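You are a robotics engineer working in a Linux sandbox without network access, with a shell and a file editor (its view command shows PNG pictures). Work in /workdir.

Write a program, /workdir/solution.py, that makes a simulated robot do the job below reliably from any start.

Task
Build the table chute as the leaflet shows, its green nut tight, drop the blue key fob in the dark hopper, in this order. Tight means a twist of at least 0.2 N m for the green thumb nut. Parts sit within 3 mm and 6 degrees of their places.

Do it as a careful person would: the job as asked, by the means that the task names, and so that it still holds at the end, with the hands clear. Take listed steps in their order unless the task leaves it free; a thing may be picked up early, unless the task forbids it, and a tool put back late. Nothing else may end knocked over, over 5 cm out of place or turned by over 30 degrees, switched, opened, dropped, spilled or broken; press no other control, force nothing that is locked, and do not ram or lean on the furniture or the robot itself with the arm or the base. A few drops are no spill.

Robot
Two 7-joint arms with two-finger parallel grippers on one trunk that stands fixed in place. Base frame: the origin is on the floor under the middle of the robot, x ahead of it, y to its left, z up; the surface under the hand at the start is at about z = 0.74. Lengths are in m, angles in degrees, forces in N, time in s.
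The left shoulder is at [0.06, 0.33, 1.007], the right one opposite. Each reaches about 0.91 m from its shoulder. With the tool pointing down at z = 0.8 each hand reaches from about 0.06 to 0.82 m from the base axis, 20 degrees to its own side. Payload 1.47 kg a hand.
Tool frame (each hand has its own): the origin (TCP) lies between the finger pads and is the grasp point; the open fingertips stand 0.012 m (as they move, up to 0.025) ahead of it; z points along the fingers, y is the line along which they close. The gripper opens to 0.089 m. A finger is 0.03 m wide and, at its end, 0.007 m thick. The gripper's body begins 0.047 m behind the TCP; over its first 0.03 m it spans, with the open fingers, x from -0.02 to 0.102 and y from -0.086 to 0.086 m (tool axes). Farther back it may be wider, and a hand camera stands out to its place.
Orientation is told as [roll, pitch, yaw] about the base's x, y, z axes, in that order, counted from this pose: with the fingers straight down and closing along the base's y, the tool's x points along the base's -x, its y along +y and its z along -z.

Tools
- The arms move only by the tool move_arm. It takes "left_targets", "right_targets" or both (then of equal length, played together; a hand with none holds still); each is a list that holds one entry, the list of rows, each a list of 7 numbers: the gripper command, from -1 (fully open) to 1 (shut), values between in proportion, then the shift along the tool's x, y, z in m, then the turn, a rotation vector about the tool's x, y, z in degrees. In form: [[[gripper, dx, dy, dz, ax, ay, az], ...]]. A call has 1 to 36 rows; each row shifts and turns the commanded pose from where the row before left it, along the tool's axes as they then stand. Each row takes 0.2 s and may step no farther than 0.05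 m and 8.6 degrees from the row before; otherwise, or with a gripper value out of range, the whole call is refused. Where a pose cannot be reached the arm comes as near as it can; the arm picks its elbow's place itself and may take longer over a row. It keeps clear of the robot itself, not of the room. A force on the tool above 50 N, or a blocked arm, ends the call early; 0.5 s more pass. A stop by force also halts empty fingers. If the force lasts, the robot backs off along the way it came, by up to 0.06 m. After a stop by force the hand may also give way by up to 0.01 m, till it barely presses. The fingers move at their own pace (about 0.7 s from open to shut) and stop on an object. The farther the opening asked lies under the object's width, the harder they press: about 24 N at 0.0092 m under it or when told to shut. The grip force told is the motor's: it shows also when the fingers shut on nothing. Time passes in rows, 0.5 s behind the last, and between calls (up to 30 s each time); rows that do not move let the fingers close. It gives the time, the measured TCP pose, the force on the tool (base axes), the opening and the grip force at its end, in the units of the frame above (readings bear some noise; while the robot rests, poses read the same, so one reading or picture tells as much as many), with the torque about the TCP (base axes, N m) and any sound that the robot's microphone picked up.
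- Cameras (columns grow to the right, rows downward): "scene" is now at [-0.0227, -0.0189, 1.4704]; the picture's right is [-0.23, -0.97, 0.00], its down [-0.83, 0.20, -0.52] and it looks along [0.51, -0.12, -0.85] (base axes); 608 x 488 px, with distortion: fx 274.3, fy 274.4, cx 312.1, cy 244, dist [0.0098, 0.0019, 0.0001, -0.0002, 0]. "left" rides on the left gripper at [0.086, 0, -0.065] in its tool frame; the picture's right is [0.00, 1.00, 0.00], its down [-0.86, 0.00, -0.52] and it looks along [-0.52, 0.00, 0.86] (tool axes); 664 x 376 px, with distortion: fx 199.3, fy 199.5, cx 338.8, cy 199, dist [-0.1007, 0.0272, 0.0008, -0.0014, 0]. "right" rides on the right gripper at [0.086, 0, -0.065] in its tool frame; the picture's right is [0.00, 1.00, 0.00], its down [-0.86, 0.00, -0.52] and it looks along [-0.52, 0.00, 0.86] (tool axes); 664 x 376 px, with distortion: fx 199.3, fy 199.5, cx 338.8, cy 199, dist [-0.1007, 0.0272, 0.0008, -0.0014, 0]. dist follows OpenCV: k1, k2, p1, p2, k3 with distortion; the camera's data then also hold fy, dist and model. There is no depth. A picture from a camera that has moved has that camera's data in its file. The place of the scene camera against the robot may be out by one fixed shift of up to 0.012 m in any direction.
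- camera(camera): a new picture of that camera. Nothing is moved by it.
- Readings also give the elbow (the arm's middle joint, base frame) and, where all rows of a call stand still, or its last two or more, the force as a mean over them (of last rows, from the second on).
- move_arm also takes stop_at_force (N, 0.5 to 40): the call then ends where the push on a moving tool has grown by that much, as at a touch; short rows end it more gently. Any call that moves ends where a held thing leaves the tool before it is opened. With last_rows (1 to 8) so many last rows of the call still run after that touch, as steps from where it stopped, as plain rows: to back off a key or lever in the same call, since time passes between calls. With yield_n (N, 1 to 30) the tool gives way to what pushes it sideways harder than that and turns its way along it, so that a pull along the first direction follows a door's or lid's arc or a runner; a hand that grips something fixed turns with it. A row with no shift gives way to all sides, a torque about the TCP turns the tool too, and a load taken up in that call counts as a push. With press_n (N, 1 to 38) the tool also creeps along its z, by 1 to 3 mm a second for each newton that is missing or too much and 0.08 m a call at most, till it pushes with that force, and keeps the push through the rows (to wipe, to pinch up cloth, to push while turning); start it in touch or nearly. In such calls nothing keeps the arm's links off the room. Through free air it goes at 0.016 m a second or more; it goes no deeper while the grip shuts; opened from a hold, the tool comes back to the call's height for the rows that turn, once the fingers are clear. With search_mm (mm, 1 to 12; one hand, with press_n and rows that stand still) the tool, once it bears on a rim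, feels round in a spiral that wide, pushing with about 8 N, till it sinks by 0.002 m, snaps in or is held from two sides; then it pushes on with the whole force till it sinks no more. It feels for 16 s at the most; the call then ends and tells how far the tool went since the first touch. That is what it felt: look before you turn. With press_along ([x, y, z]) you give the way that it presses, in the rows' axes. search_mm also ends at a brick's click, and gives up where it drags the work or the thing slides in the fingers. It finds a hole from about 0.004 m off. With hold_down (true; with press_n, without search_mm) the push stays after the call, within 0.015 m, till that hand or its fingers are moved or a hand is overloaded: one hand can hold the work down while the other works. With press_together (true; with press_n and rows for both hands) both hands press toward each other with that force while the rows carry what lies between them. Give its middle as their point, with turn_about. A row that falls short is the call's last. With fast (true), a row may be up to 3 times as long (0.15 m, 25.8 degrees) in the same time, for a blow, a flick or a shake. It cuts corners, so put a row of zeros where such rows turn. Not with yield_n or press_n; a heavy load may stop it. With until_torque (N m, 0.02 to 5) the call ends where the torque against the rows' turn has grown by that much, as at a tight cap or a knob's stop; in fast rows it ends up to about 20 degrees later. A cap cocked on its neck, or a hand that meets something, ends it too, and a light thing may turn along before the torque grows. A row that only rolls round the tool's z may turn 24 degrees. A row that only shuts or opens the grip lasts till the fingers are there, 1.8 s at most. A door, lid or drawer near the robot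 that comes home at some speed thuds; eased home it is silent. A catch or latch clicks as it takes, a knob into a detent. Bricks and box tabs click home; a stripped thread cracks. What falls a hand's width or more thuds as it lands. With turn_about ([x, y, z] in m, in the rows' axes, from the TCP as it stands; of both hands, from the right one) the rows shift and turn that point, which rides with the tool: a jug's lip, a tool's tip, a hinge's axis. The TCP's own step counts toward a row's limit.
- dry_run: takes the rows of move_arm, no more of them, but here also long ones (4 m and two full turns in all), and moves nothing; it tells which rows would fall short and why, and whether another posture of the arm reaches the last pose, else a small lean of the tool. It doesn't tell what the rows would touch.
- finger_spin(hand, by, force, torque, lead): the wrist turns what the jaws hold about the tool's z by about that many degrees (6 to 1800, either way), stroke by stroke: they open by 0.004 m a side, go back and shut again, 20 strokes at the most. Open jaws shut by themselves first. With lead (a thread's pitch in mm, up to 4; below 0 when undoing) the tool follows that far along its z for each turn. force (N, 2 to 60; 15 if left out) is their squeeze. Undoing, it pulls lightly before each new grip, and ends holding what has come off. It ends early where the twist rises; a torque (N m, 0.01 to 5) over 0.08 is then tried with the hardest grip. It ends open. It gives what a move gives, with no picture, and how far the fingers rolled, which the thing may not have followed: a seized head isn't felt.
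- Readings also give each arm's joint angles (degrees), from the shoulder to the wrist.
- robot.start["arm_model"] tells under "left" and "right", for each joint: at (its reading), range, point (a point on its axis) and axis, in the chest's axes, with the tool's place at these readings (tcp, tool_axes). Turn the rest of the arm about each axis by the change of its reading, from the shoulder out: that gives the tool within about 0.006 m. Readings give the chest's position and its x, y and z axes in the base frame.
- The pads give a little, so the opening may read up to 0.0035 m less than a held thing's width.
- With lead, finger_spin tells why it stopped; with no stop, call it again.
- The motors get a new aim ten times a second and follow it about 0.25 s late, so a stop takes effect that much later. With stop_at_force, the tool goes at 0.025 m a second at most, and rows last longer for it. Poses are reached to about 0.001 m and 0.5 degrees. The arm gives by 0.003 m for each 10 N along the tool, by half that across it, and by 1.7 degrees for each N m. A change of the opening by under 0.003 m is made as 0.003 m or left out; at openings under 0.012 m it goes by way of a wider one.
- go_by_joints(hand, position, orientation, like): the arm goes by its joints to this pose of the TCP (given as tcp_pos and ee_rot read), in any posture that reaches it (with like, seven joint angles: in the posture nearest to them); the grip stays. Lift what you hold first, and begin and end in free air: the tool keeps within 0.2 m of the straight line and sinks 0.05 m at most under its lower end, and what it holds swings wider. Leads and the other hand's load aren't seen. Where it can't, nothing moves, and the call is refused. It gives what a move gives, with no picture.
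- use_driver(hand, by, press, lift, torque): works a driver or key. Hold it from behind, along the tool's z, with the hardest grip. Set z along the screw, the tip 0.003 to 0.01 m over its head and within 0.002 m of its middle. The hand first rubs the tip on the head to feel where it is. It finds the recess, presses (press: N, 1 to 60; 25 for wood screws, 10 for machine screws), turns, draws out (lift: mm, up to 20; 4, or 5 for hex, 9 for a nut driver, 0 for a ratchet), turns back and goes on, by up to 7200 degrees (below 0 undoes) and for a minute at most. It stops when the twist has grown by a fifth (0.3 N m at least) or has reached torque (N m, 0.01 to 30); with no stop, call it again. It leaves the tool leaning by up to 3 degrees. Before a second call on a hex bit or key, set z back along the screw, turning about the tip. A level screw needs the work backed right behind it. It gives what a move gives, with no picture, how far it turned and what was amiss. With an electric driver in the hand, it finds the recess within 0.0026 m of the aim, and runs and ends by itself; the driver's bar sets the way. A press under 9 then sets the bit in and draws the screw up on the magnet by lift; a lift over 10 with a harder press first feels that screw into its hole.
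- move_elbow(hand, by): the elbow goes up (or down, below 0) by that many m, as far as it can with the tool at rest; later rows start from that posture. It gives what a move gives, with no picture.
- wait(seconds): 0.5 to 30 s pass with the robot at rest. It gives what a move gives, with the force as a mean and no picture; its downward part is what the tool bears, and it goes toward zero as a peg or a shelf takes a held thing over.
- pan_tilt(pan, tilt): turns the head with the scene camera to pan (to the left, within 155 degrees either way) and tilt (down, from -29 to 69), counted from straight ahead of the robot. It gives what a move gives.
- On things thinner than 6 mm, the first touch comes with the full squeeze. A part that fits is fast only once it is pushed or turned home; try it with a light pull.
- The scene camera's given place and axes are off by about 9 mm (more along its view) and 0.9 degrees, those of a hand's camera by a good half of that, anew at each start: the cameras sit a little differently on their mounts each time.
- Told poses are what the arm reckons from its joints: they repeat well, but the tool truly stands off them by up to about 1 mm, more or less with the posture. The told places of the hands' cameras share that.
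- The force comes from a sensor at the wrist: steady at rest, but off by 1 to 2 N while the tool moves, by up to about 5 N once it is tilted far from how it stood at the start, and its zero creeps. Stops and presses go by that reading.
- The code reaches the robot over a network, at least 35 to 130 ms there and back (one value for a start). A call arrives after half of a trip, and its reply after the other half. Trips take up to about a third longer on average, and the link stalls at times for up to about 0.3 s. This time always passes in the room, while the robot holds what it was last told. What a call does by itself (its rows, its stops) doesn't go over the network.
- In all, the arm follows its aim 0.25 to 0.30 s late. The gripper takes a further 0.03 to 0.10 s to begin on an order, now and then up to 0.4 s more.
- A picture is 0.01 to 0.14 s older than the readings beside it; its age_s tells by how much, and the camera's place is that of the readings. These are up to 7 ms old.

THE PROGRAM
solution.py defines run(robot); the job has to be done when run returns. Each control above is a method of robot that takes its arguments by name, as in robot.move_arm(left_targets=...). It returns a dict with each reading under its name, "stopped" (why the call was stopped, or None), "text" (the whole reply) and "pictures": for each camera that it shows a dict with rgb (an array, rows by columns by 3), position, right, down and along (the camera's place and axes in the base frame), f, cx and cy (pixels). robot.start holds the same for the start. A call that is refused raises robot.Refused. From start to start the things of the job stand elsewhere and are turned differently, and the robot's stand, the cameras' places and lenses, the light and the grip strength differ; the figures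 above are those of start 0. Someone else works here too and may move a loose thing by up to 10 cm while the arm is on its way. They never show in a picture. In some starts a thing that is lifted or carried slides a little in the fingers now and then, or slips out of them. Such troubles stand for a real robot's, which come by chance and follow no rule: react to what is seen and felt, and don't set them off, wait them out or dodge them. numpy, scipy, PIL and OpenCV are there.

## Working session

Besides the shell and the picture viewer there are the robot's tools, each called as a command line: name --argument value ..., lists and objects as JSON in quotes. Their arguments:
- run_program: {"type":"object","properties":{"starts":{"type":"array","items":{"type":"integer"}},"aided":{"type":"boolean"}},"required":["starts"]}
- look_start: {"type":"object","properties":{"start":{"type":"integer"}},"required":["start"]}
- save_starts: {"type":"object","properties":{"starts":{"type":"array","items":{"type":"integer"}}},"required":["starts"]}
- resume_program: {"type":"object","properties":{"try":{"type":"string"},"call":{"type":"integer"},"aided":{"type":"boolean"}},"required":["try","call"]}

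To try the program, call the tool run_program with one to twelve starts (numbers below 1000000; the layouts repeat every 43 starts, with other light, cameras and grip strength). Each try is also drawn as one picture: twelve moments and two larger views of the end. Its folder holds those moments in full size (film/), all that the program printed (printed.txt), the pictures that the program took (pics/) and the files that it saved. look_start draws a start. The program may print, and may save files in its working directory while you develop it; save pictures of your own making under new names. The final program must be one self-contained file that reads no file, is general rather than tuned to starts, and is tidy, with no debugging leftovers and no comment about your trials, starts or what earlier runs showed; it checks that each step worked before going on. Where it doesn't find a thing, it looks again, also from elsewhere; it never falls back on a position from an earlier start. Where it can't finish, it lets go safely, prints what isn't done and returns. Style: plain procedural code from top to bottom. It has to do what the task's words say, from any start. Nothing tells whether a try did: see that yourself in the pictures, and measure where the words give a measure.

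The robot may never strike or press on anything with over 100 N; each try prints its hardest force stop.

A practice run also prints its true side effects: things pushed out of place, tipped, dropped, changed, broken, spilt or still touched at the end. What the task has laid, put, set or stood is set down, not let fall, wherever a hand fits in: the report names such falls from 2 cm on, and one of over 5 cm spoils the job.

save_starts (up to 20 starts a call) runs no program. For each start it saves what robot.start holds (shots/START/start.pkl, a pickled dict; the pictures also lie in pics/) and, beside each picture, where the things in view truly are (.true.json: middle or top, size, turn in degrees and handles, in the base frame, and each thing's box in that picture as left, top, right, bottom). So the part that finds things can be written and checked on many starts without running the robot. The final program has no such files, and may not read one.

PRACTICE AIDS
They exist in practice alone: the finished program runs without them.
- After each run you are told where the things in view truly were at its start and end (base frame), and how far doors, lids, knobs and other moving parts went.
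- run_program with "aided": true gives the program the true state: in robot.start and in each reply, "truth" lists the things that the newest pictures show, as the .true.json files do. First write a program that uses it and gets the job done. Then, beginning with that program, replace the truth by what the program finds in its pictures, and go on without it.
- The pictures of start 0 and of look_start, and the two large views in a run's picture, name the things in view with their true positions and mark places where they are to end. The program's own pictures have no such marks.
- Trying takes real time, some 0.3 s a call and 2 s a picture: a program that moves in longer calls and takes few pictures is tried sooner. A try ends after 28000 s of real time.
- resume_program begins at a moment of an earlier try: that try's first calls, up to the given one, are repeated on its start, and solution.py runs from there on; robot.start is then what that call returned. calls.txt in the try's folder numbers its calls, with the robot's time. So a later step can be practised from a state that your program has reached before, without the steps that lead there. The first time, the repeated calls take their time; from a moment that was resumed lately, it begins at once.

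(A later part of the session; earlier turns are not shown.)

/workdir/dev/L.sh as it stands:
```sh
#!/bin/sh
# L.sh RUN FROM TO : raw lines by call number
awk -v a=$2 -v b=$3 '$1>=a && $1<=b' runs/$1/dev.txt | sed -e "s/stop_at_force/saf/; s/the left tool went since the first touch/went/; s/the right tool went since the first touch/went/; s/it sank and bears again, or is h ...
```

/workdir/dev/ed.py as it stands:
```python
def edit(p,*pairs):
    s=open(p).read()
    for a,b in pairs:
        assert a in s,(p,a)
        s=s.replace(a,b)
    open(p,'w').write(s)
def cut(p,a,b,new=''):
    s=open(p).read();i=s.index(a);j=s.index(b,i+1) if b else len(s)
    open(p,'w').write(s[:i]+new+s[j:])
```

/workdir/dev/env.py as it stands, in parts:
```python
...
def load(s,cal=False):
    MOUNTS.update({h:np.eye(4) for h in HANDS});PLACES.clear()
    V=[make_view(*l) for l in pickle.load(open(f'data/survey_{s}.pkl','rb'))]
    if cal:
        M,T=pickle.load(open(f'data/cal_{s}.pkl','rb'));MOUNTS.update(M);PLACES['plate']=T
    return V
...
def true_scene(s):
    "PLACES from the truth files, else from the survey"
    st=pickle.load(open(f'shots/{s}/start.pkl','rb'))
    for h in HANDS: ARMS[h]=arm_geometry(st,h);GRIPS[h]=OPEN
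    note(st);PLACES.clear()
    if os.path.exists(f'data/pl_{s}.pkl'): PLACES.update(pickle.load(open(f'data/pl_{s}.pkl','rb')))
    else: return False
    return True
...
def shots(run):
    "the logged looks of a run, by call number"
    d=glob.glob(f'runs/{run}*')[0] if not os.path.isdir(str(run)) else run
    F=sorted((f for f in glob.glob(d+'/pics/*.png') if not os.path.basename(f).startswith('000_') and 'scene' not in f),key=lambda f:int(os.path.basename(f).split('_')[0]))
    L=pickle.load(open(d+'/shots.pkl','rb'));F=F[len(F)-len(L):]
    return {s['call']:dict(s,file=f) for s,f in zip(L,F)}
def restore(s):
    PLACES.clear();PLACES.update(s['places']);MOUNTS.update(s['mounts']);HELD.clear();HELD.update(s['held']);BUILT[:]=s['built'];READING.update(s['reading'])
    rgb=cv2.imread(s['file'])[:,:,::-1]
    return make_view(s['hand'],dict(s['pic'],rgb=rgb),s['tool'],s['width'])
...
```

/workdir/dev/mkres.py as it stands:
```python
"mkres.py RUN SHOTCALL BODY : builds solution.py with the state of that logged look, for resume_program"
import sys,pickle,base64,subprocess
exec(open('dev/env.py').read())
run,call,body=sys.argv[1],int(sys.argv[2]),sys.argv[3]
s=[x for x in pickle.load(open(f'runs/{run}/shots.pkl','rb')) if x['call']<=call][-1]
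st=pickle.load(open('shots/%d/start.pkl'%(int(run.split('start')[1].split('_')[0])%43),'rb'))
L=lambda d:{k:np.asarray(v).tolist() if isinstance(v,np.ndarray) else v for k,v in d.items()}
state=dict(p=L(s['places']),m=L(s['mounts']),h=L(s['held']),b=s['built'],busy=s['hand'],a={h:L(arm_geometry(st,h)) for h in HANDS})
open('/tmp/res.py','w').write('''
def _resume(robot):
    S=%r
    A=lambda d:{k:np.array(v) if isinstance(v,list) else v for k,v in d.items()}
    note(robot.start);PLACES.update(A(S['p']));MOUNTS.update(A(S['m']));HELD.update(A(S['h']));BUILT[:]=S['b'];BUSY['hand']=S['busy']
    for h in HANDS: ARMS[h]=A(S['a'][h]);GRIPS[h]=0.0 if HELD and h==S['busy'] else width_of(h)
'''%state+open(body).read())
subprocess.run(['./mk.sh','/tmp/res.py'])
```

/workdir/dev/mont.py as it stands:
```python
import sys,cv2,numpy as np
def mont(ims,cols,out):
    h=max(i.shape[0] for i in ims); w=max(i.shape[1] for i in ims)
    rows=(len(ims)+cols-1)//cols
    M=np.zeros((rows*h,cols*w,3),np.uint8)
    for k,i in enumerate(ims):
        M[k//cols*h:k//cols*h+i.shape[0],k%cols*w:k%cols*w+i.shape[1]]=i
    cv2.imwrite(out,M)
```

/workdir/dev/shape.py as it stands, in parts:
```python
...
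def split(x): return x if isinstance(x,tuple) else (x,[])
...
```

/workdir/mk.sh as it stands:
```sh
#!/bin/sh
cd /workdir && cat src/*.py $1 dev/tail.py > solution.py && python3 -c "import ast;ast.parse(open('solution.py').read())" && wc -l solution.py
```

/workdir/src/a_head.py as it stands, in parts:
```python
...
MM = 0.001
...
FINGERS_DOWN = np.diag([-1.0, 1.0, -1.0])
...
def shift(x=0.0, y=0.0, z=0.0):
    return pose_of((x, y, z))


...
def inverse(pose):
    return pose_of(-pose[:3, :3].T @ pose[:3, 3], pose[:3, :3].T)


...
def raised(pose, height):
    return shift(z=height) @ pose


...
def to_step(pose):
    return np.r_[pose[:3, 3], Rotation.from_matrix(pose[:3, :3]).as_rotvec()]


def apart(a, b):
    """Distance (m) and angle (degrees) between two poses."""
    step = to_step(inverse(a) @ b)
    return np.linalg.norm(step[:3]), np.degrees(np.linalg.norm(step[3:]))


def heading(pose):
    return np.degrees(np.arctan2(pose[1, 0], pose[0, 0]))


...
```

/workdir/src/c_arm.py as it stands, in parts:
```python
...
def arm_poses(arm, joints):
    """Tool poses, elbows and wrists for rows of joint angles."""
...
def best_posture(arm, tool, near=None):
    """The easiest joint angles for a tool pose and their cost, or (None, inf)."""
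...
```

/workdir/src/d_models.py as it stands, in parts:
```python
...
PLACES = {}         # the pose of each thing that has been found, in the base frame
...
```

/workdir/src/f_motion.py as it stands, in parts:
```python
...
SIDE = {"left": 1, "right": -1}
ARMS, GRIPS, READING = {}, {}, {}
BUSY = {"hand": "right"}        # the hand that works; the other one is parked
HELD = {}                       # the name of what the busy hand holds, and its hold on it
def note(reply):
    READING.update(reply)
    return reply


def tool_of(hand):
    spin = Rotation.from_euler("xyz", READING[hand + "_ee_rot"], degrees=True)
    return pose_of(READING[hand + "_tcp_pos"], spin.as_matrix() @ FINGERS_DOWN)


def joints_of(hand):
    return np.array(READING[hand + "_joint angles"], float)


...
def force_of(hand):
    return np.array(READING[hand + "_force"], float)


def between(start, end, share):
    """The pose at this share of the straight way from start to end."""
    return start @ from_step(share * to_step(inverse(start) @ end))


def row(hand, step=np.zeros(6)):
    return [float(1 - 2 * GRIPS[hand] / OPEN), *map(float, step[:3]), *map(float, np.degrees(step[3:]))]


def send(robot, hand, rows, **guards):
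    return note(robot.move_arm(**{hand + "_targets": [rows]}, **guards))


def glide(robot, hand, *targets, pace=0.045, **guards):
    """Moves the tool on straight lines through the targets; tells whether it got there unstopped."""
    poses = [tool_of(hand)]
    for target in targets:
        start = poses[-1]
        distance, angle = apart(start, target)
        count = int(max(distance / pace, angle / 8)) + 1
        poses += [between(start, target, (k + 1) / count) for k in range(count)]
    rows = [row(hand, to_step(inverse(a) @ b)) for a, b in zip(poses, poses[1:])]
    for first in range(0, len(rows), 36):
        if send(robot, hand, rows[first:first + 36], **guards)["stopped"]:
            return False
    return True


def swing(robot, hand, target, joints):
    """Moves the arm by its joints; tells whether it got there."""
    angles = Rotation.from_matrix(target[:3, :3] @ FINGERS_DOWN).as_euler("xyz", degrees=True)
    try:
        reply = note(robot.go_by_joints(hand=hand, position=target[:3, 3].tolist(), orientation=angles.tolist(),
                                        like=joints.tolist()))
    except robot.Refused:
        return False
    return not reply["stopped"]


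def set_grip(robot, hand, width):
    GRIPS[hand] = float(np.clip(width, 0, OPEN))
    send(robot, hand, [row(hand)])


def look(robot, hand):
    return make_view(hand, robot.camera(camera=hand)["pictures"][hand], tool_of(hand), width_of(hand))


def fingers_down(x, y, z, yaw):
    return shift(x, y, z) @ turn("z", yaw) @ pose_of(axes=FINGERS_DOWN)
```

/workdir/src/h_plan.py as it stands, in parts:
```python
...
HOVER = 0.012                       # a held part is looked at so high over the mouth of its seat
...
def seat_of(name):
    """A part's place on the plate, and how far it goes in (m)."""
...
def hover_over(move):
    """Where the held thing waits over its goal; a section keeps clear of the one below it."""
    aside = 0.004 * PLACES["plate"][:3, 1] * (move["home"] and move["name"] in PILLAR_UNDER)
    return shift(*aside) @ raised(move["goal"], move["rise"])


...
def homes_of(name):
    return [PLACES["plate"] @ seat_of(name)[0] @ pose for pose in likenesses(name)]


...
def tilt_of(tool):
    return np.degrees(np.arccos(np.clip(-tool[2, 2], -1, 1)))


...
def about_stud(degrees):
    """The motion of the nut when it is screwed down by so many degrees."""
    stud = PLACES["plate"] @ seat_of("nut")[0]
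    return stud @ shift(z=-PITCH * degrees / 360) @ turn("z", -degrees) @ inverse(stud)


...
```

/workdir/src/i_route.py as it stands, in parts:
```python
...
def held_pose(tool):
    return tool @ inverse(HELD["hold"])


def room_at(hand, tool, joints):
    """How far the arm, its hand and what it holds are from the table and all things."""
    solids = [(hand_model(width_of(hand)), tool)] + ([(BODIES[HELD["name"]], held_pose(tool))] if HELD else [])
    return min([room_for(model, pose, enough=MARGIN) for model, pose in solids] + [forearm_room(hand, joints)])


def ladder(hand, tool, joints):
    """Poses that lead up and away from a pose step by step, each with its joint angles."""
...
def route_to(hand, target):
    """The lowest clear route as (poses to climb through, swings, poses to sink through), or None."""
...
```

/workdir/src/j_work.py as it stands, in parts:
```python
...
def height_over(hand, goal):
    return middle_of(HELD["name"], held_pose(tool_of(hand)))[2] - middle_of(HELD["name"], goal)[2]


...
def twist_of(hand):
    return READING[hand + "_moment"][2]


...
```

```bash
cd /workdir && ./dev/L.sh 010_start0 170 262 150
```

```text
 170 288.6 mv r 1 {saf: 4} [ 523. -36.6 1015.6] F [ 0. 0.2 -0.4] w32.0 
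 171 289.9 mv r 9 {saf: 4} [ 523.9 -36.5 1001.7] F [-0.1 0. 0.5] w32.0 row 7: touch 
 172 291.8 mv r 5 {press_n: 12, search_mm: 4} [520.7 -37.1 988.2] F [-0.3 -0.3 0.5] w32.0 row 5: sank {went: [-0.0029, -0.0006, -0.0135]}
 173 296.8 mv r 5 {press_n: 14} [521.2 -37.1 988.1] F [-4.3 -3.3 13.4] w32.0 
 173 298.4 = feel_home True seated-aim [-2. -0.6 -0.3] seated-global [-0.9 -0.4 -0.3] 
 174 298.4 mv r 1 [521.2 -37.1 988.1] F [ 0.1 0. -0.2] w52.0 
 175 299.8 mv r 2 {saf: 8} [ 520.6 -37.6 1059.2] F [ 0.1 -0.1 0.1] w52.0 
 176 303.6 .look right 
 176 303.6 = sits_home (0.630,0.001,0.017) 
 176 303.6 = put home 
 176 303.6 = next_move <nut right c3.9 w27 tilt 0/0 cam 99/165 open 47/47> cpu5
 176 303.6 take <nut right c3.9 w27 tilt 0/0 cam 99/165 open 47/47>
 177 303.6 mv r 1 [ 520.6 -37.6 1059. ] F [-0.1 0.1 0. ] w46.7 
 178 309.6 gj r dt4.3 dq178 off2 [ 317.1 -610.1 849.6] F [ 0.1 0.3 -0.1] w46.7 
 179 313.9 .look right 
 179 313.9 = follow True nut[ 0.6 -0.1 -0. -0. -0. 4.1] sup 0.90 
 180 313.9 mv r 2 {saf: 5} [ 318. -610.4 808.2] F [-0.1 0.3 0. ] w46.7 
 181 316.2 .look right 
 181 316.2 = follow True nut[ 0.4 0. 0. -0. -0. 4. ] sup 0.87 
 181 316.2 = take again 
 181 316.2 = next_move <nut right c4.0 w27 tilt 0/0 cam -133/165 open 47/47> cpu6
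 181 316.2 take <nut right c4.0 w27 tilt 0/0 cam -133/165 open 47/47>
 182 316.2 mv r 1 [ 318.1 -610.5 808.6] F [-0.2 0.2 0.1] w46.7 
 183 322.7 gj r dt5.5 dq236 off1 [ 318.8 -610. 849.5] F [ 0. 0.3 -0.1] w46.7 
 184 328.2 .look right 
 184 328.2 = follow True nut[-2.3 1.4 -0. 0. -0. -7. ] sup 0.89 
 184 328.2 = take again 
 184 328.2 = next_move <nut right c3.7 w27 tilt 0/0 cam 25/165 open 47/47> cpu5
 184 328.2 take <nut right c3.7 w27 tilt 0/0 cam 25/165 open 47/47>
 185 328.2 mv r 1 [ 318.6 -610. 849.3] F [0. 0.2 0.1] w46.7 
 186 333.8 gj r dt3.9 dq158 off3 [ 316.3 -608.9 849.4] F [-0.1 0.2 0.3] w46.7 
 187 337.7 .look right 
 187 337.7 = follow True nut[ 0.5 -2.5 0. 0. -0. -4.9] sup 0.87 
 188 337.7 mv r 2 {saf: 5} [ 316.2 -611.1 809. ] F [ 0.1 0. -0.1] w46.7 
 189 340.0 .look right 
 189 340.0 = follow True nut[ 0.1 -0.2 0. 0. -0. 5.9] sup 0.70 
 190 340.0 mv r 2 {saf: 5} [ 317.3 -611.8 769.2] F [ 0.2 -0.1 0.2] w46.7 
 191 342.2 mv r 1 [ 317.4 -611.4 770.1] F [-0.6 0.4 2.9] w26.9 
 192 343.4 .look right held err [0.3 0.5 0.2] yaw -76.0 tilt 0
 193 343.4 mv r 1 {saf: 15} [ 317.1 -611.7 809.1] F [ 0. 0.2 -0.3] M0.00 w26.9 
 194 345.6 mv r 1 [ 317.1 -611.6 808.9] F [0. 0.1 0.1] M0.00 w26.9 
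 194 346.3 = take held 
 194 346.3 put <nut right c3.7 w27 tilt 0/0 cam 30/165 open 47/47>
 195 346.3 gj r dt2.4 dq72 off1 [ 521.9 -37.5 1105.9] F [-0.2 0.5 0.5] M0.01 w26.9 
 196 348.7 mv r 2 [ 522.5 -38.9 1027.8] F [-0.3 0. 0.6] M0.00 w26.9 
 197 349.7 mv r 1 [ 522.9 -38.3 1025.6] F [-0.3 0.1 0.4] M-0.01 w26.9 
 198 350.5 .look right held err [-0.1 0.8 0.7] yaw 63.0 tilt 0
 198 350.5 = follow_held (0.753,0.603) held[-0.8 1.5 0. 0. -0. -0. ] 
 198 350.5 = plate_offset [ 0.2 0.2 -0. ] y0 
 199 350.5 mv r 8 {saf: 3} [ 521.3 -38.8 1014.8] F [-0.3 1. 0.6] M0.00 w26.9 row 5: touch 
 199 352.4 tighten <nut right c3.7 w27 tilt 0/0 cam 30/165 open 47/47>
 200 352.4 mv r 24 {until_torque: 0.3} [ 523. -37.8 1014.9] F [0. 0.6 0.5] M0.00 w26.9 
 201 357.9 #SLID green thumb nut [-1. -0.3 2.8] gravity [-0. -0. 1.] tilt 0 0
 201 357.9 mv r 1 [ 523.2 -38.1 1014.9] F [-0.2 0.1 0.2] M0.00 w33.9 
 202 358.9 mv r 25 [ 521.5 -38.2 1014. ] F [-0.3 0.3 -0.3] M0.00 w33.9 
 203 364.4 mv r 1 [ 521.9 -37.6 1014. ] F [1.3 2.5 0.1] M0.02 w27.2 
 204 365.4 mv r 24 {until_torque: 0.3} [ 522. -37.4 1013.5] F [-0.9 3.8 0.1] M0.02 w27.2 
 205 370.8 mv r 1 [ 522.7 -38.8 1014.4] F [0. 0.2 0.1] M0.00 w34.4 
 206 371.9 mv r 25 [ 521.7 -37.6 1013.5] F [0. 0.1 0. ] M0.00 w34.4 
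 207 377.4 mv r 1 [ 521.7 -37.3 1013.5] F [0.4 1.3 0. ] M0.00 w27.2 
 208 378.4 mv r 24 {until_torque: 0.3} [ 522. -37.6 1013. ] F [-1.4 2.5 0.6] M0.01 w27.2 
 209 383.8 mv r 1 [ 522.9 -39. 1012.9] F [-0.2 0.2 0.1] M0.00 w34.4 
 210 384.7 mv r 25 [ 521.8 -38.2 1012.9] F [0. 0.4 0.2] M0.00 w34.4 
 211 390.3 mv r 1 [ 521.9 -37.7 1013.1] F [0.4 1.4 0.3] M0.03 w27.2 
 212 391.3 mv r 24 {until_torque: 0.3} [ 522.3 -37.3 1012.6] F [-2.8 0. 0.5] M0.01 w27.2 
 213 396.7 mv r 1 [ 523.1 -37.7 1013.1] F [-0.2 0. 0.4] M0.00 w33.9 
 214 397.6 mv r 25 [ 521.5 -38.4 1012.3] F [-0.2 0.4 0.2] M0.00 w33.9 
 215 403.2 mv r 1 [ 521.7 -37.7 1012.1] F [ 1.1 2.2 -0.1] M0.02 w27.2 
 216 404.2 mv r 24 {until_torque: 0.3} [ 522.2 -37.4 1011.6] F [-3.6 0. 0.2] M0.00 w27.2 
 217 409.6 mv r 1 [ 523.2 -38.5 1013.2] F [-0.1 -0.1 0.2] M0.00 w33.9 
 218 410.6 mv r 25 [ 521.5 -38. 1011.3] F [0.1 0.2 0.6] M0.00 w33.9 
 219 416.1 mv r 1 [ 521.6 -37.5 1011.8] F [0.7 1.4 1. ] M0.00 w27.2 
 220 417.1 mv r 24 {until_torque: 0.3} [ 522.1 -37.3 1011.5] F [-3.5 0.3 0.3] M0.02 w26.9 
 221 422.5 mv r 1 [ 523.1 -38. 1012.2] F [0. 0. 0.2] M-0.01 w33.9 
 222 423.4 mv r 25 [ 522. -38.2 1012. ] F [-0.1 0.3 0.1] M-0.01 w33.9 
 223 429.0 mv r 1 [ 521.5 -37.3 1011.2] F [0.7 2.3 0.6] M0.01 w26.9 
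 224 430.0 mv r 24 {until_torque: 0.3} [ 522.5 -37.6 1010.8] F [-0.2 3.4 0.4] M0.01 w26.9 
 225 435.3 mv r 1 [ 523.4 -38.9 1011.8] F [0. 0. 0.2] M-0.01 w33.9 
 226 436.3 mv r 25 [ 520.7 -38.5 1010.7] F [-0.2 -0.1 0.1] M0.00 w33.9 
 227 441.9 mv r 1 [ 521.4 -37.7 1010.6] F [1.1 2.4 0. ] M-0.02 w26.9 
 228 443.1 mv r 24 {until_torque: 0.3} [ 522.5 -37.4 1010.4] F [-1.4 2.9 0.1] M0.02 w26.9 
 229 448.4 mv r 1 [ 523.4 -38.7 1011.2] F [0.2 0.1 0.2] M0.00 w33.9 
 230 449.4 mv r 25 [ 520.9 -37.7 1010.6] F [0.1 0.2 0.6] M-0.01 w33.9 
 231 455.0 mv r 1 [ 521.6 -37.3 1011. ] F [-0.6 1.3 0.9] M-0.03 w26.9 
 232 455.9 mv r 24 {until_torque: 0.3} [ 522.5 -37.6 1010.4] F [-2.3 2.2 0.4] M0.02 w26.9 
 233 461.3 mv r 1 [ 523. -37.9 1010.4] F [-0.1 0. 0.2] M-0.01 w33.9 
 234 462.3 mv r 25 [ 521.8 -38.4 1010.3] F [-0.2 0.2 0.1] M-0.01 w33.9 
 235 467.9 mv r 1 [ 522. -37.6 1009.9] F [1.1 2.6 0.2] M0.01 w26.4 
 236 468.8 mv r 24 {until_torque: 0.3} [ 522. -37.6 1009.3] F [-1. 3.2 0.1] M0.02 w26.4 
 237 474.2 mv r 1 [ 522.8 -38.6 1010.5] F [0.1 0.3 0.2] M-0.01 w33.6 
 238 475.2 mv r 25 [ 521.5 -38.2 1009.5] F [0. 0.1 0.3] M0.00 w33.9 
 239 480.7 mv r 1 [ 521.5 -37.5 1009.4] F [1. 2.4 0.2] M0.01 w26.4 
 240 481.7 mv r 24 {until_torque: 0.3} [ 522.4 -37.5 1008.9] F [-0.8 3.1 0.1] M0.02 w26.4 
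 241 487.1 mv r 1 [ 523.2 -39. 1009.9] F [0.2 0.1 0.4] M-0.01 w33.6 
 242 488.1 mv r 25 [ 521.2 -38.2 1008.2] F [0.1 0.1 0.3] M-0.01 w33.6 
 243 493.6 mv r 1 [ 521.3 -37.5 1008.1] F [0.7 2.1 0.2] M0.02 w26.4 
 244 494.6 mv r 24 {until_torque: 0.3} [ 522.5 -37.4 1007.7] F [-2.7 0.1 -4.9] M-0.01 w26.4 
 245 500.0 mv r 1 [ 522.7 -37.4 1007.9] F [0.1 0.4 0.3] M-0.01 w33.6 
 246 501.4 #SLID green thumb nut [1.9 0.4 1.1] gravity [ 0. -0. 1.] tilt 0 0
 246 501.4 mv r 25 [ 522.4 -38.6 1010. ] F [ 0.1 -0.1 0.5] M-0.01 w33.6 
 247 506.9 mv r 1 [ 522.7 -37.7 1010.1] F [1.1 2.3 0.3] M0.01 w26.4 
 248 507.9 mv r 25 {until_torque: 0.3} [ 521.5 -37.4 1009.4] F [-3. 1.6 3. ] M0.06 w26.4 
 249 513.5 mv r 1 [ 521.5 -37.4 1009.3] F [0. 0.4 0.2] M-0.01 w33.6 
 250 514.9 #SLID green thumb nut [ 1.2 1.3 -2.4] gravity [ 0. -0. 1.] tilt 0 0
 250 514.9 mv r 25 [ 523.2 -40.2 1007.6] F [-0.3 0.2 0.6] M0.00 w33.6 
 251 520.4 #SLID green thumb nut [-0.3 -2.4 -0.2] gravity [ 0. -0. 1.] tilt 0 0
 251 520.4 mv r 1 [ 523.5 -37.8 1007.4] F [2.2 3.1 0.1] M-0.02 w26.4 
 252 521.4 mv r 24 {until_torque: 0.3} [ 522.6 -38.4 1007.4] F [1.5 1.4 0.4] M-0.07 w26.9 row 4: the torque grew by the amount asked 
 253 523.5 .wait r {seconds: 0.5} [ 522.6 -38.4 1007.4] F [0.5 0. 0.3] M0.00 w26.9 
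 253 523.5 = tighten True 
 254 523.5 mv r 1 [ 522.6 -38.3 1007.4] F [-0.2 0.2 0.3] w46.7 
 255 525.5 mv r 2 {saf: 8} [ 522. -38.6 1087.4] F [0.1 0.1 0.1] w46.7 
 256 529.2 .look right 
 256 529.2 = sits_home (0.760,0.002,1.897) 
 256 529.2 = put home 
 256 529.2 = next_move <guard right c6.1 w58 tilt 22/60 cam 75/90 open 78/78> cpu6
 256 529.2 take <guard right c6.1 w58 tilt 22/60 cam 75/90 open 78/78>
 257 529.2 mv r 1 [ 522. -38.7 1087.3] F [ 0.2 -0.2 0.1] w78.1 
 258 535.8 mv r 1 [ 522.6 -38. 1126.8] F [0.1 0.1 0.1] w78.1 
 259 537.5 gj r dt2.9 dq71 off1 [ 306.9 -177.2 1002.2] F [ 0.7 0.7 -0.3] w78.1 
 260 540.4 mv r 4 [ 307.6 -176.5 842.7] F [ 0.4 0.5 -0.1] w78.1 
 261 541.8 .look right 
 261 541.8 = follow True guard[ 1.1 1.1 1.3 -0.6 -2. 0. ] sup 0.81 
 262 541.8 mv r 2 {saf: 5} [ 301.8 -190.3 806.2] F [0.7 0.3 0.2] w78.1 
```

```bash
cd /workdir && grep -h -B3 -A2 "REFUSED" runs/010_start*/dev.txt runs/011*/dev.txt | cut -c1-260 | head -30; tail -25 runs/011_start2/solution.py | head -0; grep -n -A22 "^def run(robot)" runs/011_start2/solution.py | sed -n 16,42p; cat dev/c4.py; cat runs/010_start0/printed.txt
```

```text
 146  283.6  = take held  
 146  283.6  put  <high section left c2.6 w56 tilt 10/10 cam -180/90 open 76/76>
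 147  283.6    .move_arm l 6   [ 632.7  128.7 1095.3] F [ 0.   0.2 -1.1]  w56.0   
 148  285.7    !REFUSED go_by_joints it found no way there; nothing moved
 149  285.7    .move_arm l 1   [ 632.8  128.3 1095.5] F [ 0.  -0.2 -0.4]  w56.0   
 150  286.6    .look left held err [ 0.7 -3.6 -0.6] yaw 99.0 tilt 1
--
 176  342.4  = take held  
 176  342.4  put  <hopper right c3.0 w32 tilt 20/20 cam -90/-180 open 52/52>
 177  342.4    .move_arm r 2   [ 613.7 -248.7  890. ] F [ 0.2 -0.6 -1.1]  w32.0   
 178  343.6    !REFUSED go_by_joints it found no way there; nothing moved
 179  343.6    .move_arm r 1   [ 614.1 -248.3  890.3] F [ 0.3 -0.3 -0.7]  w32.0   
 180  344.4    .look right held err [-0.1  0.6  0.3] yaw 7.0 tilt 0
--
 185  375.2    #MOVED medium slide section [0.491, 0.095, 0.874] -90.0 -> [0.49, 0.09, 0.873] -90.0 0
 185  375.2    #MOVED high-walled slide section [0.49, 0.164, 0.921] -90.0 -> [0.49, 0.158, 0.92] -90.0 0
 185  375.2    .move_arm r 3 {'stop_at_force': 15}  [ 577.2  103.8 1011.2] F [ 0.1 -0.6 -0.2]  w32.0   
 186  380.3    !REFUSED go_by_joints it found no way there; nothing moved
 187  380.3    .move_arm r 1   [ 576.3  103.9 1011.3] F [ 0.5 -0.7 -0.1]  w32.0   
 188  381.4    .look right held err [-2.  -0.  -8.3] yaw -74.0 tilt 15
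1674-    for hand in HANDS:
1675-        ARMS[hand], GRIPS[hand], MOUNTS[hand] = arm_geometry(robot.start, hand), OPEN, np.eye(4)
1676-    views = [make_view(hand, robot.start["pictures"][hand], tool_of(hand), width_of(hand)) for hand in HANDS]
1677-    find_plate(views)
1678-    use(robot, "left")
1679-    find_everything(views + survey(robot))
1680-    for hand in ("right", "left"):
1681-        look_round(robot, hand, carry(PLACES["plate"], np.array([-0.02, 0.08, 0])), 0.87, 0.03)
1682-    if abs(PLACES["plate"][1,3]+0.216)<0.01:
1683-        park(robot, "left")
1684-        def to(hand, T):
1685-            j = best_posture(ARMS[hand], T, joints_of(hand))[0]
1686-            return j is not None and swing(robot, hand, T, j)
1687-        for yaw in (90, 0, 180, 270):
1688-            ok = to("right", fingers_down(0.42, -0.17, 1.08, yaw))
1689-            if yaw == 90:
1690-                T = fingers_down(0.42, 0.10, 1.17, 90) @ turn("y", -45)
1691-                print(to("left", T)); glide(robot, "left", T)
1692-            if ok:
1693-                for w in (OPEN, 30):
1694-                    set_grip(robot, "right", w); look(robot, "left")
--
1779:def run(robot):
1780-    try: _run(_Robot(robot))
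1781-    except Exception:
1782-        _log(_tb.format_exc()); print(_tb.format_exc()[-600:])
1783-    _pk.dump(_SHOTS, open('shots.pkl', 'wb'))
exec(open('dev/env.py').read())
def go(run):
    S=shots(run);L=[s for s in S.values() if s['call']<=20];V=[restore(s) for s in L]
    Mb,Pb=pickle.load(open('data/ba_%s.pkl'%run,'rb'))
    known=[s for s in S.values() if len(s['places'])>2][0]['places']
    MOUNTS.update({h:np.eye(4) for h in HANDS});P=PLACES['plate'];PLACES.clear();PLACES['plate']=P
    calibrate(V,['plate'],(6,6,5,4,3,2),False);calibrate(V,['plate'],(5,4,3,2))
    PLACES.update({k:v for k,v in known.items() if k!='plate'})
    calibrate(V,[n for n in PLACES if n not in("dish","guard","leaflet")] if len(sys.argv)>1 else ['plate'],(3,2,2))
    f=lambda m:(to_step(m)*[1e3,1e3,1e3,57.3,57.3,57.3]).round(1)
    o='%s dP %s %.2f '%(run,((PLACES['plate']-Pb)[:2,3]*1000).round(1),heading(PLACES['plate']))+' '.join('%s'%f(inverse(Mb[h])@MOUNTS[h]) for h in HANDS)
    M,P=dict(MOUNTS),PLACES['plate'];pickle.dump((M,P),open('data/cal_%s.pkl'%run,'wb'))
    for s in S.values():
        if not s['held'] or s['tool'][2,3]<0.8 or np.linalg.norm(s['tool'][:2,3]-P[:2,3]-(0,0.1))>0.22 or not s['truth']: continue
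        v=restore(s);MOUNTS.update(M);PLACES['plate']=P
        n=HELD['name'];a=middle_of(n,held_pose(v['tool']));follow_held(v);b=middle_of(n,held_pose(v['tool']))
        t=[x for x in s['truth'] if x['name']==TN[n] and 'centre' in x]
        e=(b-t[0]['centre'])[:2]*1000;pe=(plate_offset(v)@P)[:2,3]*1000-plates[int(run.split('start')[1])%43]*1000-(.5,.4)
        o+='\n   %d %s %s cam%.0f held err %s plate err %s miss %s'%(s['call'],s['hand'][0],n[:8],heading(v['tool']),e.round(1),pe.round(1),(pe-e).round(1))
    return o
pmap(go,[f[8:-4] for f in sorted(glob.glob('data/ba_*'))])
Not done: fob
```

```bash
cd /workdir && cat > dev/s1.py <<'E'
exec(open('dev/env.py').read())
run='010_start3';true_scene(3);S=shots(run)
for call,nxt in((150,None),(180,None)):
    s=S[call];restore(s);h=s['hand'];BUSY['hand']=h;n=HELD['name']
    print(n,h,joints_of(h),'other',joints_of('left' if h=='right' else 'right'),tool_of('left' if h=='right' else 'right')[:3,3])
    m=dict(name=n,home=True,goal=homes_of(n)[0],rise=seat_of(n)[1]+HOVER)
    r=route_to(h,hover_over(m)@HELD['hold'])
    print(len(r[0]),len(r[2]));q=joints_of(h)
    for T,j in r[1]:
        print(j,T[:3,3]);P,E,W=arm_poses(ARMS[h],np.linspace(q,j,7));print(P[:,:3,3],E,[round(tilt_of(p)) for p in P]);q=j
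E
python3 dev/s1.py
```

```text
high section left [ 24.7  45.7  -4.7  28.1  -6.  111.3 -62.4] other [-36.4 -32.3  -6.6 119.3  -3.5  92.8 107.8] [ 0.27 -0.55  1.13]
1 2
[ 16.892  -7.158  -2.538 110.454   9.725  74.399 102.   ] [0.49  0.182 1.061]
[[0.633 0.128 1.095]
 [0.625 0.136 1.103]
 [0.61  0.145 1.107]
 [0.588 0.154 1.104]
 [0.56  0.163 1.096]
 [0.527 0.172 1.082]
 [0.49  0.182 1.061]] [[0.286 0.231 1.174]
 [0.261 0.247 1.21 ]
 [0.232 0.264 1.241]
 [0.198 0.281 1.266]
 [0.16  0.298 1.286]
 [0.119 0.313 1.298]
 [0.076 0.327 1.304]] [10, 7, 4, 2, 4, 7, 10]
hopper right [ -9.2  23.1  12.1 101.6  17.9  58.6  75.1] other [-36.7 -32.3  -6.4 119.3  -3.6  92.7 107.7] [0.27 0.55 1.13]
1 1
[  50.907   43.886   -5.403   42.601  -11.003   80.068 -132.   ] [0.573 0.161 1.066]
[[ 0.614 -0.249  0.89 ]
 [ 0.638 -0.19   0.914]
 [ 0.652 -0.125  0.94 ]
 [ 0.653 -0.056  0.967]
 [ 0.642  0.017  0.997]
 [ 0.616  0.09   1.03 ]
 [ 0.573  0.161  1.066]] [[ 0.222 -0.345  1.256]
 [ 0.237 -0.319  1.246]
 [ 0.247 -0.289  1.235]
 [ 0.251 -0.254  1.222]
 [ 0.247 -0.218  1.21 ]
 [ 0.235 -0.182  1.196]
 [ 0.216 -0.147  1.182]] [20, 16, 11, 7, 8, 13, 20]
```

```bash
cd /workdir && cat > /tmp/b.py <<'E'
def tryq(robot,hand,q,label,like=True):
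    T=arm_poses(ARMS[hand],q)[0][0]
    angles = Rotation.from_matrix(T[:3, :3] @ FINGERS_DOWN).as_euler("xyz", degrees=True)
    try:
        r=note(robot.go_by_joints(hand=hand, position=T[:3, 3].tolist(), orientation=angles.tolist(), **({'like':list(map(float,q))} if like else {})))
        print(label,'ok',joints_of(hand),r['stopped']);return True
    except robot.Refused as e:
        print(label,'REFUSED',e);return False
def run(robot):
    _resume(robot);h='left'
    q0=joints_of(h);q1=np.array([16.892,-7.158,-2.538,110.454,9.725,74.399,102.])
    print(q0)
    if tryq(robot,h,q1,'full'): return
    for sh in (0.75,0.5,0.25,0.1):
        if tryq(robot,h,q0+sh*(q1-q0),'share %s'%sh): break
    else:
        q=q0.copy();q[1]-=5;tryq(robot,h,q,'up')
        q=q0.copy();q[6]-=20;tryq(robot,h,q,'roll-')
    tryq(robot,h,q1,'rest')
    tryq(robot,h,q0,'back')
    tryq(robot,h,q1,'again')
E
python3 dev/mkres.py 010_start3 146 /tmp/b.py
```

```text
1804 solution.py
```

resume_program --try "010_start3" --call 147 --aided true

```text
start 3: the program ran to its end; ended at 292 s after 5 calls; force stops 0; side effects: slide funnel is still touched; picture: runs/013_start3/film.png
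truly, at the start (base frame, m): short pillar middle [0.428, 0.217, 0.773], turned -148.0 degrees; low slide section middle [0.452, 0.306, 0.774], turned -95.0 degrees; medium pillar middle [0.673, 0.384, 0.797], turned -58.0 degrees; medium slide section middle [0.491, 0.43, 0.777], turned -117.0 degrees; tall pillar middle [0.641, 0.435, 0.818], turned -58.0 degrees; high-walled slide section middle [0.63, 0.153, 0.781], turned 98.0 degrees; dark hopper middle [0.622, -0.305, 0.762], turned 7.0 degrees; green sign middle [0.336, -0.196, 0.763], turned -95.0 degrees; orange dish guard middle [0.455, -0.215, 0.749], turned -151.0 degrees; green thumb nut middle [0.463, -0.361, 0.747], turned -103.0 degrees; blue key fob middle [0.347, -0.054, 0.755], turned -95.0 degrees; dark hopper top [0.625, -0.333, 0.754], turned 7.0 degrees; print board middle [0.341, -0.129, 0.751], turned -95.0 degrees; clear dish middle [0.49, -0.066, 0.772], turned -90.0 degrees
truly, at the end (base frame, m): short pillar middle [0.49, 0.029, 0.781], turned 180.0 degrees; low slide section middle [0.49, 0.022, 0.834], turned -90.0 degrees; medium pillar middle [0.49, 0.096, 0.799], turned 90.0 degrees; medium slide section middle [0.49, 0.089, 0.873], turned -90.0 degrees; tall pillar middle [0.49, 0.163, 0.82], turned 90.0 degrees; high-walled slide section middle [0.49, 0.158, 1.027], turned -90.0 degrees; dark hopper middle [0.622, -0.305, 0.762], turned 7.0 degrees; green sign middle [0.336, -0.196, 0.763], turned -95.0 degrees; orange dish guard middle [0.455, -0.215, 0.749], turned -151.0 degrees; green thumb nut middle [0.463, -0.361, 0.747], turned -103.0 degrees; blue key fob middle [0.347, -0.054, 0.755], turned -95.0 degrees; dark hopper top [0.625, -0.333, 0.754], turned 7.0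 degrees; clear dish middle [0.49, -0.066, 0.772], turned -90.0 degrees; pillar board middle [0.672, 0.384, 0.751], turned -58.0 degrees; chute leaflet middle [0.787, -0.029, 0.873], turned -89.0 degrees
[ 24.7  45.6  -4.7  28.2  -5.9 111.3 -62.4]
full REFUSED it found no way there; nothing moved
share 0.75 ok [21.   6.2 -5.5 89.7  6.2 83.8 60.7] None
rest ok [ 20.1  -7.1  -5.6 110.3   9.5  74.6 102.1] None
back REFUSED it found no way there; nothing moved
again ok [ 20.1  -7.   -5.6 110.2   9.5  74.6 102. ] None
```

```bash
cd /workdir && cat > /tmp/b.py <<'E'
def run(robot):
    _resume(robot);h='right'
    o=[]
    def st(deg,n=1):
        r=send(robot,h,[row(h,np.r_[0,0,0,0,0,np.radians(deg)])]*n+[row(h)]*3)
        t=[x for x in r['truth'] if 'nut' in x['name']]
        o.append('%.0f:%.2f/%s%s'%(heading(tool_of(h)),twist_of(h),t[0]['yaw'] if t else '',[l for l in r['text'].split('\n') if 'sound' in l] or ''))
    st(8,20)
    for k in range(5): st(4)
    set_grip(robot,h,34);st(-8,22);set_grip(robot,h,0);o.append('F%.0f'%READING['right_grip_force'])
    for k in range(22): st(3)
    print(' '.join(o))
E
python3 dev/mkres.py 010_start0 200 /tmp/b.py
```

```text
1795 solution.py
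```

resume_program --try "010_start0" --call 247 --aided true

```text
start 0: the program ran to its end; ended at 558 s after 31 calls; force stops 0; side effects: slide nut is still touched; picture: runs/014_start0/film.png
truly, at the start (base frame, m): short pillar middle [0.64, -0.029, 0.773], turned -172.0 degrees; low slide section middle [0.41, 0.066, 0.774], turned -104.0 degrees; medium pillar middle [0.566, 0.216, 0.797], turned -105.0 degrees; medium slide section middle [0.424, 0.231, 0.777], turned -56.0 degrees; tall pillar middle [0.582, 0.274, 0.818], turned -105.0 degrees; high-walled slide section middle [0.285, 0.005, 0.781], turned -28.0 degrees; dark hopper middle [0.401, -0.534, 0.762], turned 5.0 degrees; green sign middle [0.282, -0.47, 0.763], turned -92.0 degrees; orange dish guard middle [0.289, -0.225, 0.745], turned 165.0 degrees; green thumb nut middle [0.316, -0.61, 0.747], turned -75.0 degrees; blue key fob middle [0.289, -0.327, 0.755], turned -92.0 degrees; dark hopper top [0.403, -0.562, 0.754], turned 5.0 degrees; clear dish middle [0.44, -0.266, 0.772], turned -90.0 degrees; print board middle [0.285, -0.402, 0.751], turned -92.0 degrees
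truly, at the end (base frame, m): short pillar middle [0.44, -0.171, 0.781], turned 90.0 degrees; low slide section middle [0.441, -0.178, 0.834], turned -90.0 degrees; medium pillar middle [0.44, -0.104, 0.799], turned 90.0 degrees; medium slide section middle [0.441, -0.111, 0.873], turned -90.0 degrees; tall pillar middle [0.44, -0.037, 0.82], turned 180.0 degrees; high-walled slide section middle [0.44, -0.042, 0.92], turned -90.0 degrees; dark hopper middle [0.469, -0.037, 0.984], turned -90.0 degrees; green sign middle [0.282, -0.47, 0.763], turned -92.0 degrees; orange dish guard middle [0.289, -0.225, 0.745], turned 165.0 degrees; green thumb nut middle [0.522, -0.038, 0.983], turned -148.0 degrees; blue key fob middle [0.289, -0.327, 0.755], turned -92.0 degrees; dark hopper top [0.44, -0.037, 0.976], turned -90.0 degrees; clear dish middle [0.44, -0.266, 0.772], turned -90.0 degrees; pillar board middle [0.566, 0.216, 0.751], turned -105.0 degrees; chute leaflet middle [0.744, -0.348, 0.873], turned -88.0 degrees
5:0.02/-101.0 1:0.01/-104.0 -3:0.00/-108.0 -7:0.02/-112.0 -11:0.01/-116.0 -15:0.03/-120.0 161:-0.01/-120.0 F24 158:0.05/-123.0 155:0.06/-126.0 153:0.07/-129.0 150:0.11/-132.0 147:0.13/-135.0 144:0.16/-138.0 141:0.21/-141.0 138:0.27/-144.0 135:0.29/-146.0 132:0.27/-146.0 129:0.24/-146.0 126:0.22/-147.0 123:0.16/-147.0 120:0.16/-147.0 117:0.12/-147.0 114:0.05/-147.0 111:0.10/-147.0 108:0.18/-147.0 105:0.29/-147.0 102:0.28/-148.0 99:0.27/-148.0 96:0.19/-148.0
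```

```bash
cd /workdir && python3 - <<'E'
import pickle,glob
for f in sorted(glob.glob('runs/0*/shots.pkl')):
    L=pickle.load(open(f,'rb'))
    print(f.split('/')[1],sorted({(s['hand'][0],round(s['reading'][s['hand']+'_grip_force'])) for s in L if s['held']}))
E
grep -h "sits_home" runs/010*/dev.txt | awk '{print $5}' | tr '\n' ' '; cat > dev/s2.py <<'E'
exec(open('dev/env.py').read())
run='010_start1';true_scene(1);S=shots(run)
c=[c for c in S if 'guard' in S[c]['built'] or ('guard' in S[c]['places'] and len(S[c]['built'])==8 and c>300)]
print(c)
E
python3 dev/s2.py; grep -n "park\|= put\|= take" runs/010_start1/dev.txt | tail -22 | head -8
```

```text
008_start0 [('l', 23), ('l', 24), ('r', 0), ('r', 23), ('r', 24)]
009_start0 [('l', 23), ('l', 24), ('r', 24)]
010_start0 [('l', 24), ('r', 23), ('r', 24)]
010_start1 [('l', 27), ('l', 28), ('l', 29), ('r', 27), ('r', 28)]
010_start2 [('l', 23)]
010_start3 [('l', 27), ('l', 28), ('r', 27), ('r', 28)]
011_start10 []
011_start15 []
011_start2 []
011_start5 []
011_start6 []
011_start8 []
012_start1 []
013_start3 []
014_start0 []
(0.649,0.002,0.002) (0.714,0.001,2.112) (0.735,0.000,0.102) (0.535,0.001,0.062) (0.398,0.001,0.137) (0.485,0.001,0.266) (0.630,0.001,0.017) (0.760,0.002,1.897) (0.826,0.001,1.785) (0.818,0.002,0.007) (0.663,0.002,0.278) (0.651,0.001,0.173) (0.783,0.001,0.317) (0.529,0.001,0.254) (0.488,0.001,0.059) (0.572,0.001,0.189) (0.612,0.000,0.369) (0.780,0.001,2.291) (0.939,0.001,1.508) (0.423,0.002,0.233) (0.550,0.002,0.920) (0.595,0.001,1.355) (0.639,0.001,0.420) (0.518,0.000,0.218) (0.388,0.001,0.091) (0.634,0.001,0.170) [433, 435, 453]
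678: 453  878.0  = put home  
681: 453  878.0    = park False  
682: 453  878.0  = take again  
685: 453  878.0    = park False  
686: 453  878.0  = take again  
689: 453  878.0    = park False  
690: 453  878.0  = take again  
693: 453  878.0    = park False  
```

```bash
cd /workdir && cat > dev/s2.py <<'E'
exec(open('dev/env.py').read())
run='010_start1';true_scene(1);S=shots(run)
restore(S[453]);h='right';print(joints_of(h),tool_of(h),PLACES['plate'][:3,3])
out=ladder(h,tool_of(h),joints_of(h))
for T,j in out: print(T[:3,3],j,round(room_at(h,T,j),3))
spots = [fingers_down(0.27, SIDE[h] * 0.55, 1.13, yaw) for yaw in range(0, 360, 30)]
spots.sort(key=lambda spot: best_posture(ARMS[h], spot, joints_of(h))[1])
for sp in spots[:3]: print(best_posture(ARMS[h], sp, joints_of(h)),best_posture(ARMS[h], sp))
j=best_posture(ARMS[h], spots[0])[0]
path=np.linspace(out[-1][1],j,9);P,E,W=arm_poses(ARMS[h],path)
for p,e,w,q in zip(P,E,W,path): print(p[:3,3],e,w,round(tilt_of(p)),round(room_at(h,p,q),3))
print(ARMS[h]['range'])
E
python3 dev/s2.py
```

```text
[-88.6  73.1  73.  132.3  -2.1  43.6  74.5] [[ 0.006 -0.999  0.038  0.488]
 [-0.334  0.033  0.942 -0.243]
 [-0.943 -0.019 -0.333  0.841]
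 [ 0.     0.     0.     1.   ]] [ 0.489 -0.066  0.74 ]
[ 0.488 -0.243  0.841] [-88.6  73.1  73.  132.3  -2.1  43.6  74.5] 0.02
[ 0.488 -0.243  0.881] [-89.861  65.479  77.456 133.32    7.563  45.778  72.   ] 0.02
[ 0.488 -0.243  0.921] [-92.824  63.929  83.29  133.581   8.755  48.027  76.   ] 0.02
[ 0.488 -0.243  0.961] [-95.36   62.71   88.998 133.043  10.051  50.446  80.   ] 0.02
[ 0.488 -0.243  1.001] [-97.197  63.831  94.645 131.807   8.781  52.621  86.   ] 0.02
[ 0.488 -0.243  1.041] [-97.987  65.16   99.837 129.802   7.471  54.84   92.   ] 0.02
[ 0.488 -0.243  1.081] [-97.733  66.546 104.583 127.05    6.026  57.091  98.   ] 0.02
[ 0.488 -0.243  1.121] [-97.246  65.737 108.644 123.513   6.915  59.6   102.   ] 0.02
[ 0.488 -0.243  1.161] [-96.148  64.773 112.206 119.258   7.537  62.164 106.   ] 0.02
[ 0.488 -0.243  1.201] [-94.446  63.608 115.267 114.277   7.866  64.817 110.   ] 0.02
[ 0.488 -0.243  1.241] [-93.389  60.048 117.256 108.448  10.562  67.979 112.   ] 0.02
(array([-64.458, -32.942,  11.978, 119.159,   6.49 ,  93.189,  66.   ]), np.float64(5.332777568957548)) (array([-35.993, -32.261,  -6.88 , 119.236,  -3.67 ,  92.832,  78.   ]), np.float64(0.07611277524401308))
(array([-69.005, -33.522,  14.895, 119.092,   8.176,  93.499,  94.   ]), np.float64(5.423818770412653)) (array([-35.993, -32.261,  -6.88 , 119.236,  -3.67 ,  92.832, 108.   ]), np.float64(0.07611277524401308))
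(array([-64.458, -32.942,  11.978, 119.159,   6.49 ,  93.189,  36.   ]), np.float64(5.724444235624216)) (array([-35.993, -32.261,  -6.88 , 119.236,  -3.67 ,  92.832,  48.   ]), np.float64(0.07611277524401308))
[ 0.488 -0.243  1.241] [ 0.092 -0.574  1.174] [ 0.409 -0.483  1.295] 71 0.02
[ 0.511 -0.219  1.105] [ 0.125 -0.539  1.209] [ 0.461 -0.437  1.234] 57 0.02
[ 0.505 -0.241  0.997] [ 0.146 -0.496  1.239] [ 0.483 -0.418  1.184] 44 0.02
[ 0.486 -0.298  0.934] [ 0.151 -0.449  1.264] [ 0.486 -0.421  1.161] 34 0.02
[ 0.461 -0.371  0.922] [ 0.142 -0.401  1.284] [ 0.472 -0.439  1.171] 27 0.02
[ 0.431 -0.441  0.954] [ 0.116 -0.356  1.298] [ 0.441 -0.459  1.212] 21 0.02
[ 0.391 -0.495  1.014] [ 0.077 -0.317  1.304] [ 0.389 -0.474  1.271] 15 0.02
[ 0.337 -0.53   1.079] [ 0.025 -0.287  1.299] [ 0.312 -0.486  1.332] 9 0.02
[ 0.27 -0.55  1.13] [-0.035 -0.269  1.283] [ 0.214 -0.499  1.377] 0 0.02
[[-175.  175.]
 [-116.  118.]
 [-175.  175.]
 [  -3.  181.]
 [-175.  175.]
 [ -95.  178.]
 [-175.  175.]]
```

```bash
cd /workdir && cp -r src /tmp/src_before_rewrite && python3 - <<'E'
import sys;sys.path.insert(0,'dev')
from ed import *
f='src/f_motion.py'
edit(f,('''ARMS, GRIPS, READING = {}, {}, {}
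''','''GIVE = 0.65 * MM                # how far a press drives the aim past the tool, for each newton
ARMS, GRIPS, READING = {}, {}, {}
AIMS = {}                       # the commanded pose of each tool; rows count from there
'''))
cut(f,'def glide(','def set_grip(','''def glide(robot, hand, *targets, pace=0.045, **guards):
    """Moves the tool on straight lines through the targets; tells whether it got there unstopped."""
    poses = [AIMS[hand]]
    for target in targets:
        start = poses[-1]
        distance, angle = apart(start, target)
        count = int(max(distance / pace, angle / 8)) + 1
        poses += [between(start, target, (k + 1) / count) for k in range(count)]
    rows = [row(hand, to_step(inverse(a) @ b)) for a, b in zip(poses, poses[1:])] + [row(hand)] * bool(targets)
    free = all(not send(robot, hand, rows[first:first + 36], **guards)["stopped"] for first in range(0, len(rows), 36))
    distance, angle = apart(poses[-1], tool_of(hand))
    there = free and distance < 0.006 and angle < 4
    AIMS[hand] = poses[-1] if there else tool_of(hand)
    return there


def swing(robot, hand, target, joints, splits=3):
    """Moves the arm by its joints, in shorter legs if the robot refuses the whole; tells whether it got there."""
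    angles = Rotation.from_matrix(target[:3, :3] @ FINGERS_DOWN).as_euler("xyz", degrees=True)
    try:
        reply = note(robot.go_by_joints(hand=hand, position=target[:3, 3].tolist(), orientation=angles.tolist(),
                                        like=joints.tolist()))
    except robot.Refused:
        halfway = (joints_of(hand) + joints) / 2
        legs = ((arm_poses(ARMS[hand], halfway)[0][0], halfway), (target, joints))
        return splits > 0 and all(swing(robot, hand, *leg, splits - 1) for leg in legs)
    AIMS[hand] = tool_of(hand) if reply["stopped"] else target
    return not reply["stopped"]


def press_down(robot, hand, newtons, **guards):
    send(robot, hand, [row(hand)] * 5, press_n=newtons, press_along=(-tool_of(hand)[2, :3]).tolist(), **guards)
    AIMS[hand] = raised(tool_of(hand), -GIVE * np.clip(force_of(hand)[2], 0, newtons))


''')
E
./dev/L.sh 010_start0 51 168 170 | grep -A3 -E "press_n" | grep -v "^--" | head -50
```

```text
 60 124.5 mv l 5 {press_n: 14} [ 440.6 -104.6 851.1] F [-2.8 2.2 13.8] w20.0 
 60 126.0 = feel_home True seated-aim [ 0.9 -1.1 0. ] seated-global [ 0.5 -1.4 0. ] 
 61 126.0 mv l 1 [ 440.5 -104.4 851.1] F [0.4 0.1 0. ] w40.0 
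 62 127.6 mv l 2 {saf: 8} [ 439.9 -103.3 922.9] F [ 0.2 0.3 -0.1] w40.0 
 83 159.2 mv l 5 {press_n: 14} [439.7 -37.2 893.8] F [-1. 1.5 12.9] w20.0 
 83 160.8 = feel_home True seated-aim [ 1.5 -0.6 -0.3] seated-global [ 1.3 -0.5 -0.3] 
 84 160.8 mv l 1 [439.6 -37. 893.7] F [0.5 0.1 0.3] w40.0 
 85 162.1 mv l 2 {saf: 8} [438.1 -36.4 965.1] F [0.4 0.1 0. ] w40.0 
 106 194.1 mv l 5 {press_n: 14} [ 440.9 -179.7 851.7] F [-1.9 1.7 13.1] w56.0 
 106 195.7 = feel_home True seated-aim [ 1. -1.5 -1.1] seated-global [ 0.6 -2.3 -1.1] 
 107 195.7 mv l 1 [ 440.8 -179.5 851.9] F [0.2 0.2 0. ] w76.0 
 108 197.2 mv l 2 {saf: 8} [ 440.2 -178.2 921.9] F [0.2 0. 0. ] w76.0 
 129 227.0 mv l 5 {press_n: 14} [ 440.8 -114.2 892.2] F [-1.3 1.4 13.3] w56.0 
 129 228.6 = feel_home True seated-aim [ 0.8 -2.9 -0.5] seated-global [ 0.5 -2.9 -0.5] 
 130 228.6 mv l 1 [ 440.6 -114.2 892.3] F [ 0.8 0.2 -0.1] w76.0 
 131 230.0 mv l 2 {saf: 8} [ 440.6 -112.2 963.2] F [ 0.3 0.2 -0.1] w76.0 
 151 257.8 mv l 5 {press_n: 14} [441.5 -43.8 954.9] F [-1. 0.7 12.5] w56.0 
 151 259.4 = feel_home True seated-aim [ 0.8 -1.6 0.1] seated-global [ 0.5 -0.9 0.1] 
 152 259.4 mv l 1 [441.5 -43.6 955.1] F [0.5 0.2 0. ] w75.2 
 153 260.8 mv l 2 {saf: 8} [ 440.6 -41.5 1025.4] F [ 0.5 0.3 -0.1] w75.2 
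```

```bash
cd /workdir && cat > /tmp/b.py <<'E'
def run(robot):
    _resume(robot);h='right';AIMS[h]=tool_of(h)
    goal=homes_of('nut')[0];cur=held_pose(tool_of(h))
    goal=min(homes_of('nut'),key=lambda g:apart(g,cur)[1]);tool=goal@HELD['hold']
    def nut():
        t=[x for x in READING['truth'] if 'nut' in x['name']][0];return '%s t%s'%((np.array(t['centre'])*1000-(522,-38,983)).round(),t['tilt'])
    def pull():
        a=AIMS[h];z=tool_of(h)[2,3];free=glide(robot,h,raised(a,0.006),pace=0.002,stop_at_force=3)
        o='%s%.1f'%('FREE' if free else 'held',(tool_of(h)[2,3]-z)*1000)
        glide(robot,h,a,pace=0.002,stop_at_force=3);return o
    for off in (5,3.5,2.5,1.5,0):
        T=shift(off*MM)@tool
        glide(robot,h,raised(T,0.02));glide(robot,h,raised(T,0.014),raised(T,-0.004),pace=0.002,stop_at_force=3)
        o=['off %s touch %.1f %s'%(off,height_over(h,goal)*1000,nut()),pull()]
        s=AIMS[h];c=shift(off*MM);d0=0
        for d in (20,45,90,180):
            glide(robot,h,*[c@about_stud(x)@inverse(c)@s for x in np.arange(d0+5,d+1,5)]);d0=d
            o.append('%d:%s %s'%(d,pull(),nut()))
            if 'held' in o[-1]: break
        glide(robot,h,*[c@about_stud(x)@inverse(c)@s for x in np.arange(d0,-31,-5)]);o.append('undone '+pull())
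        print(' | '.join(o))
        if 'held' in o[-1]: break
E
python3 dev/mkres.py 010_start0 198 /tmp/b.py
```

```text
1816 solution.py
```

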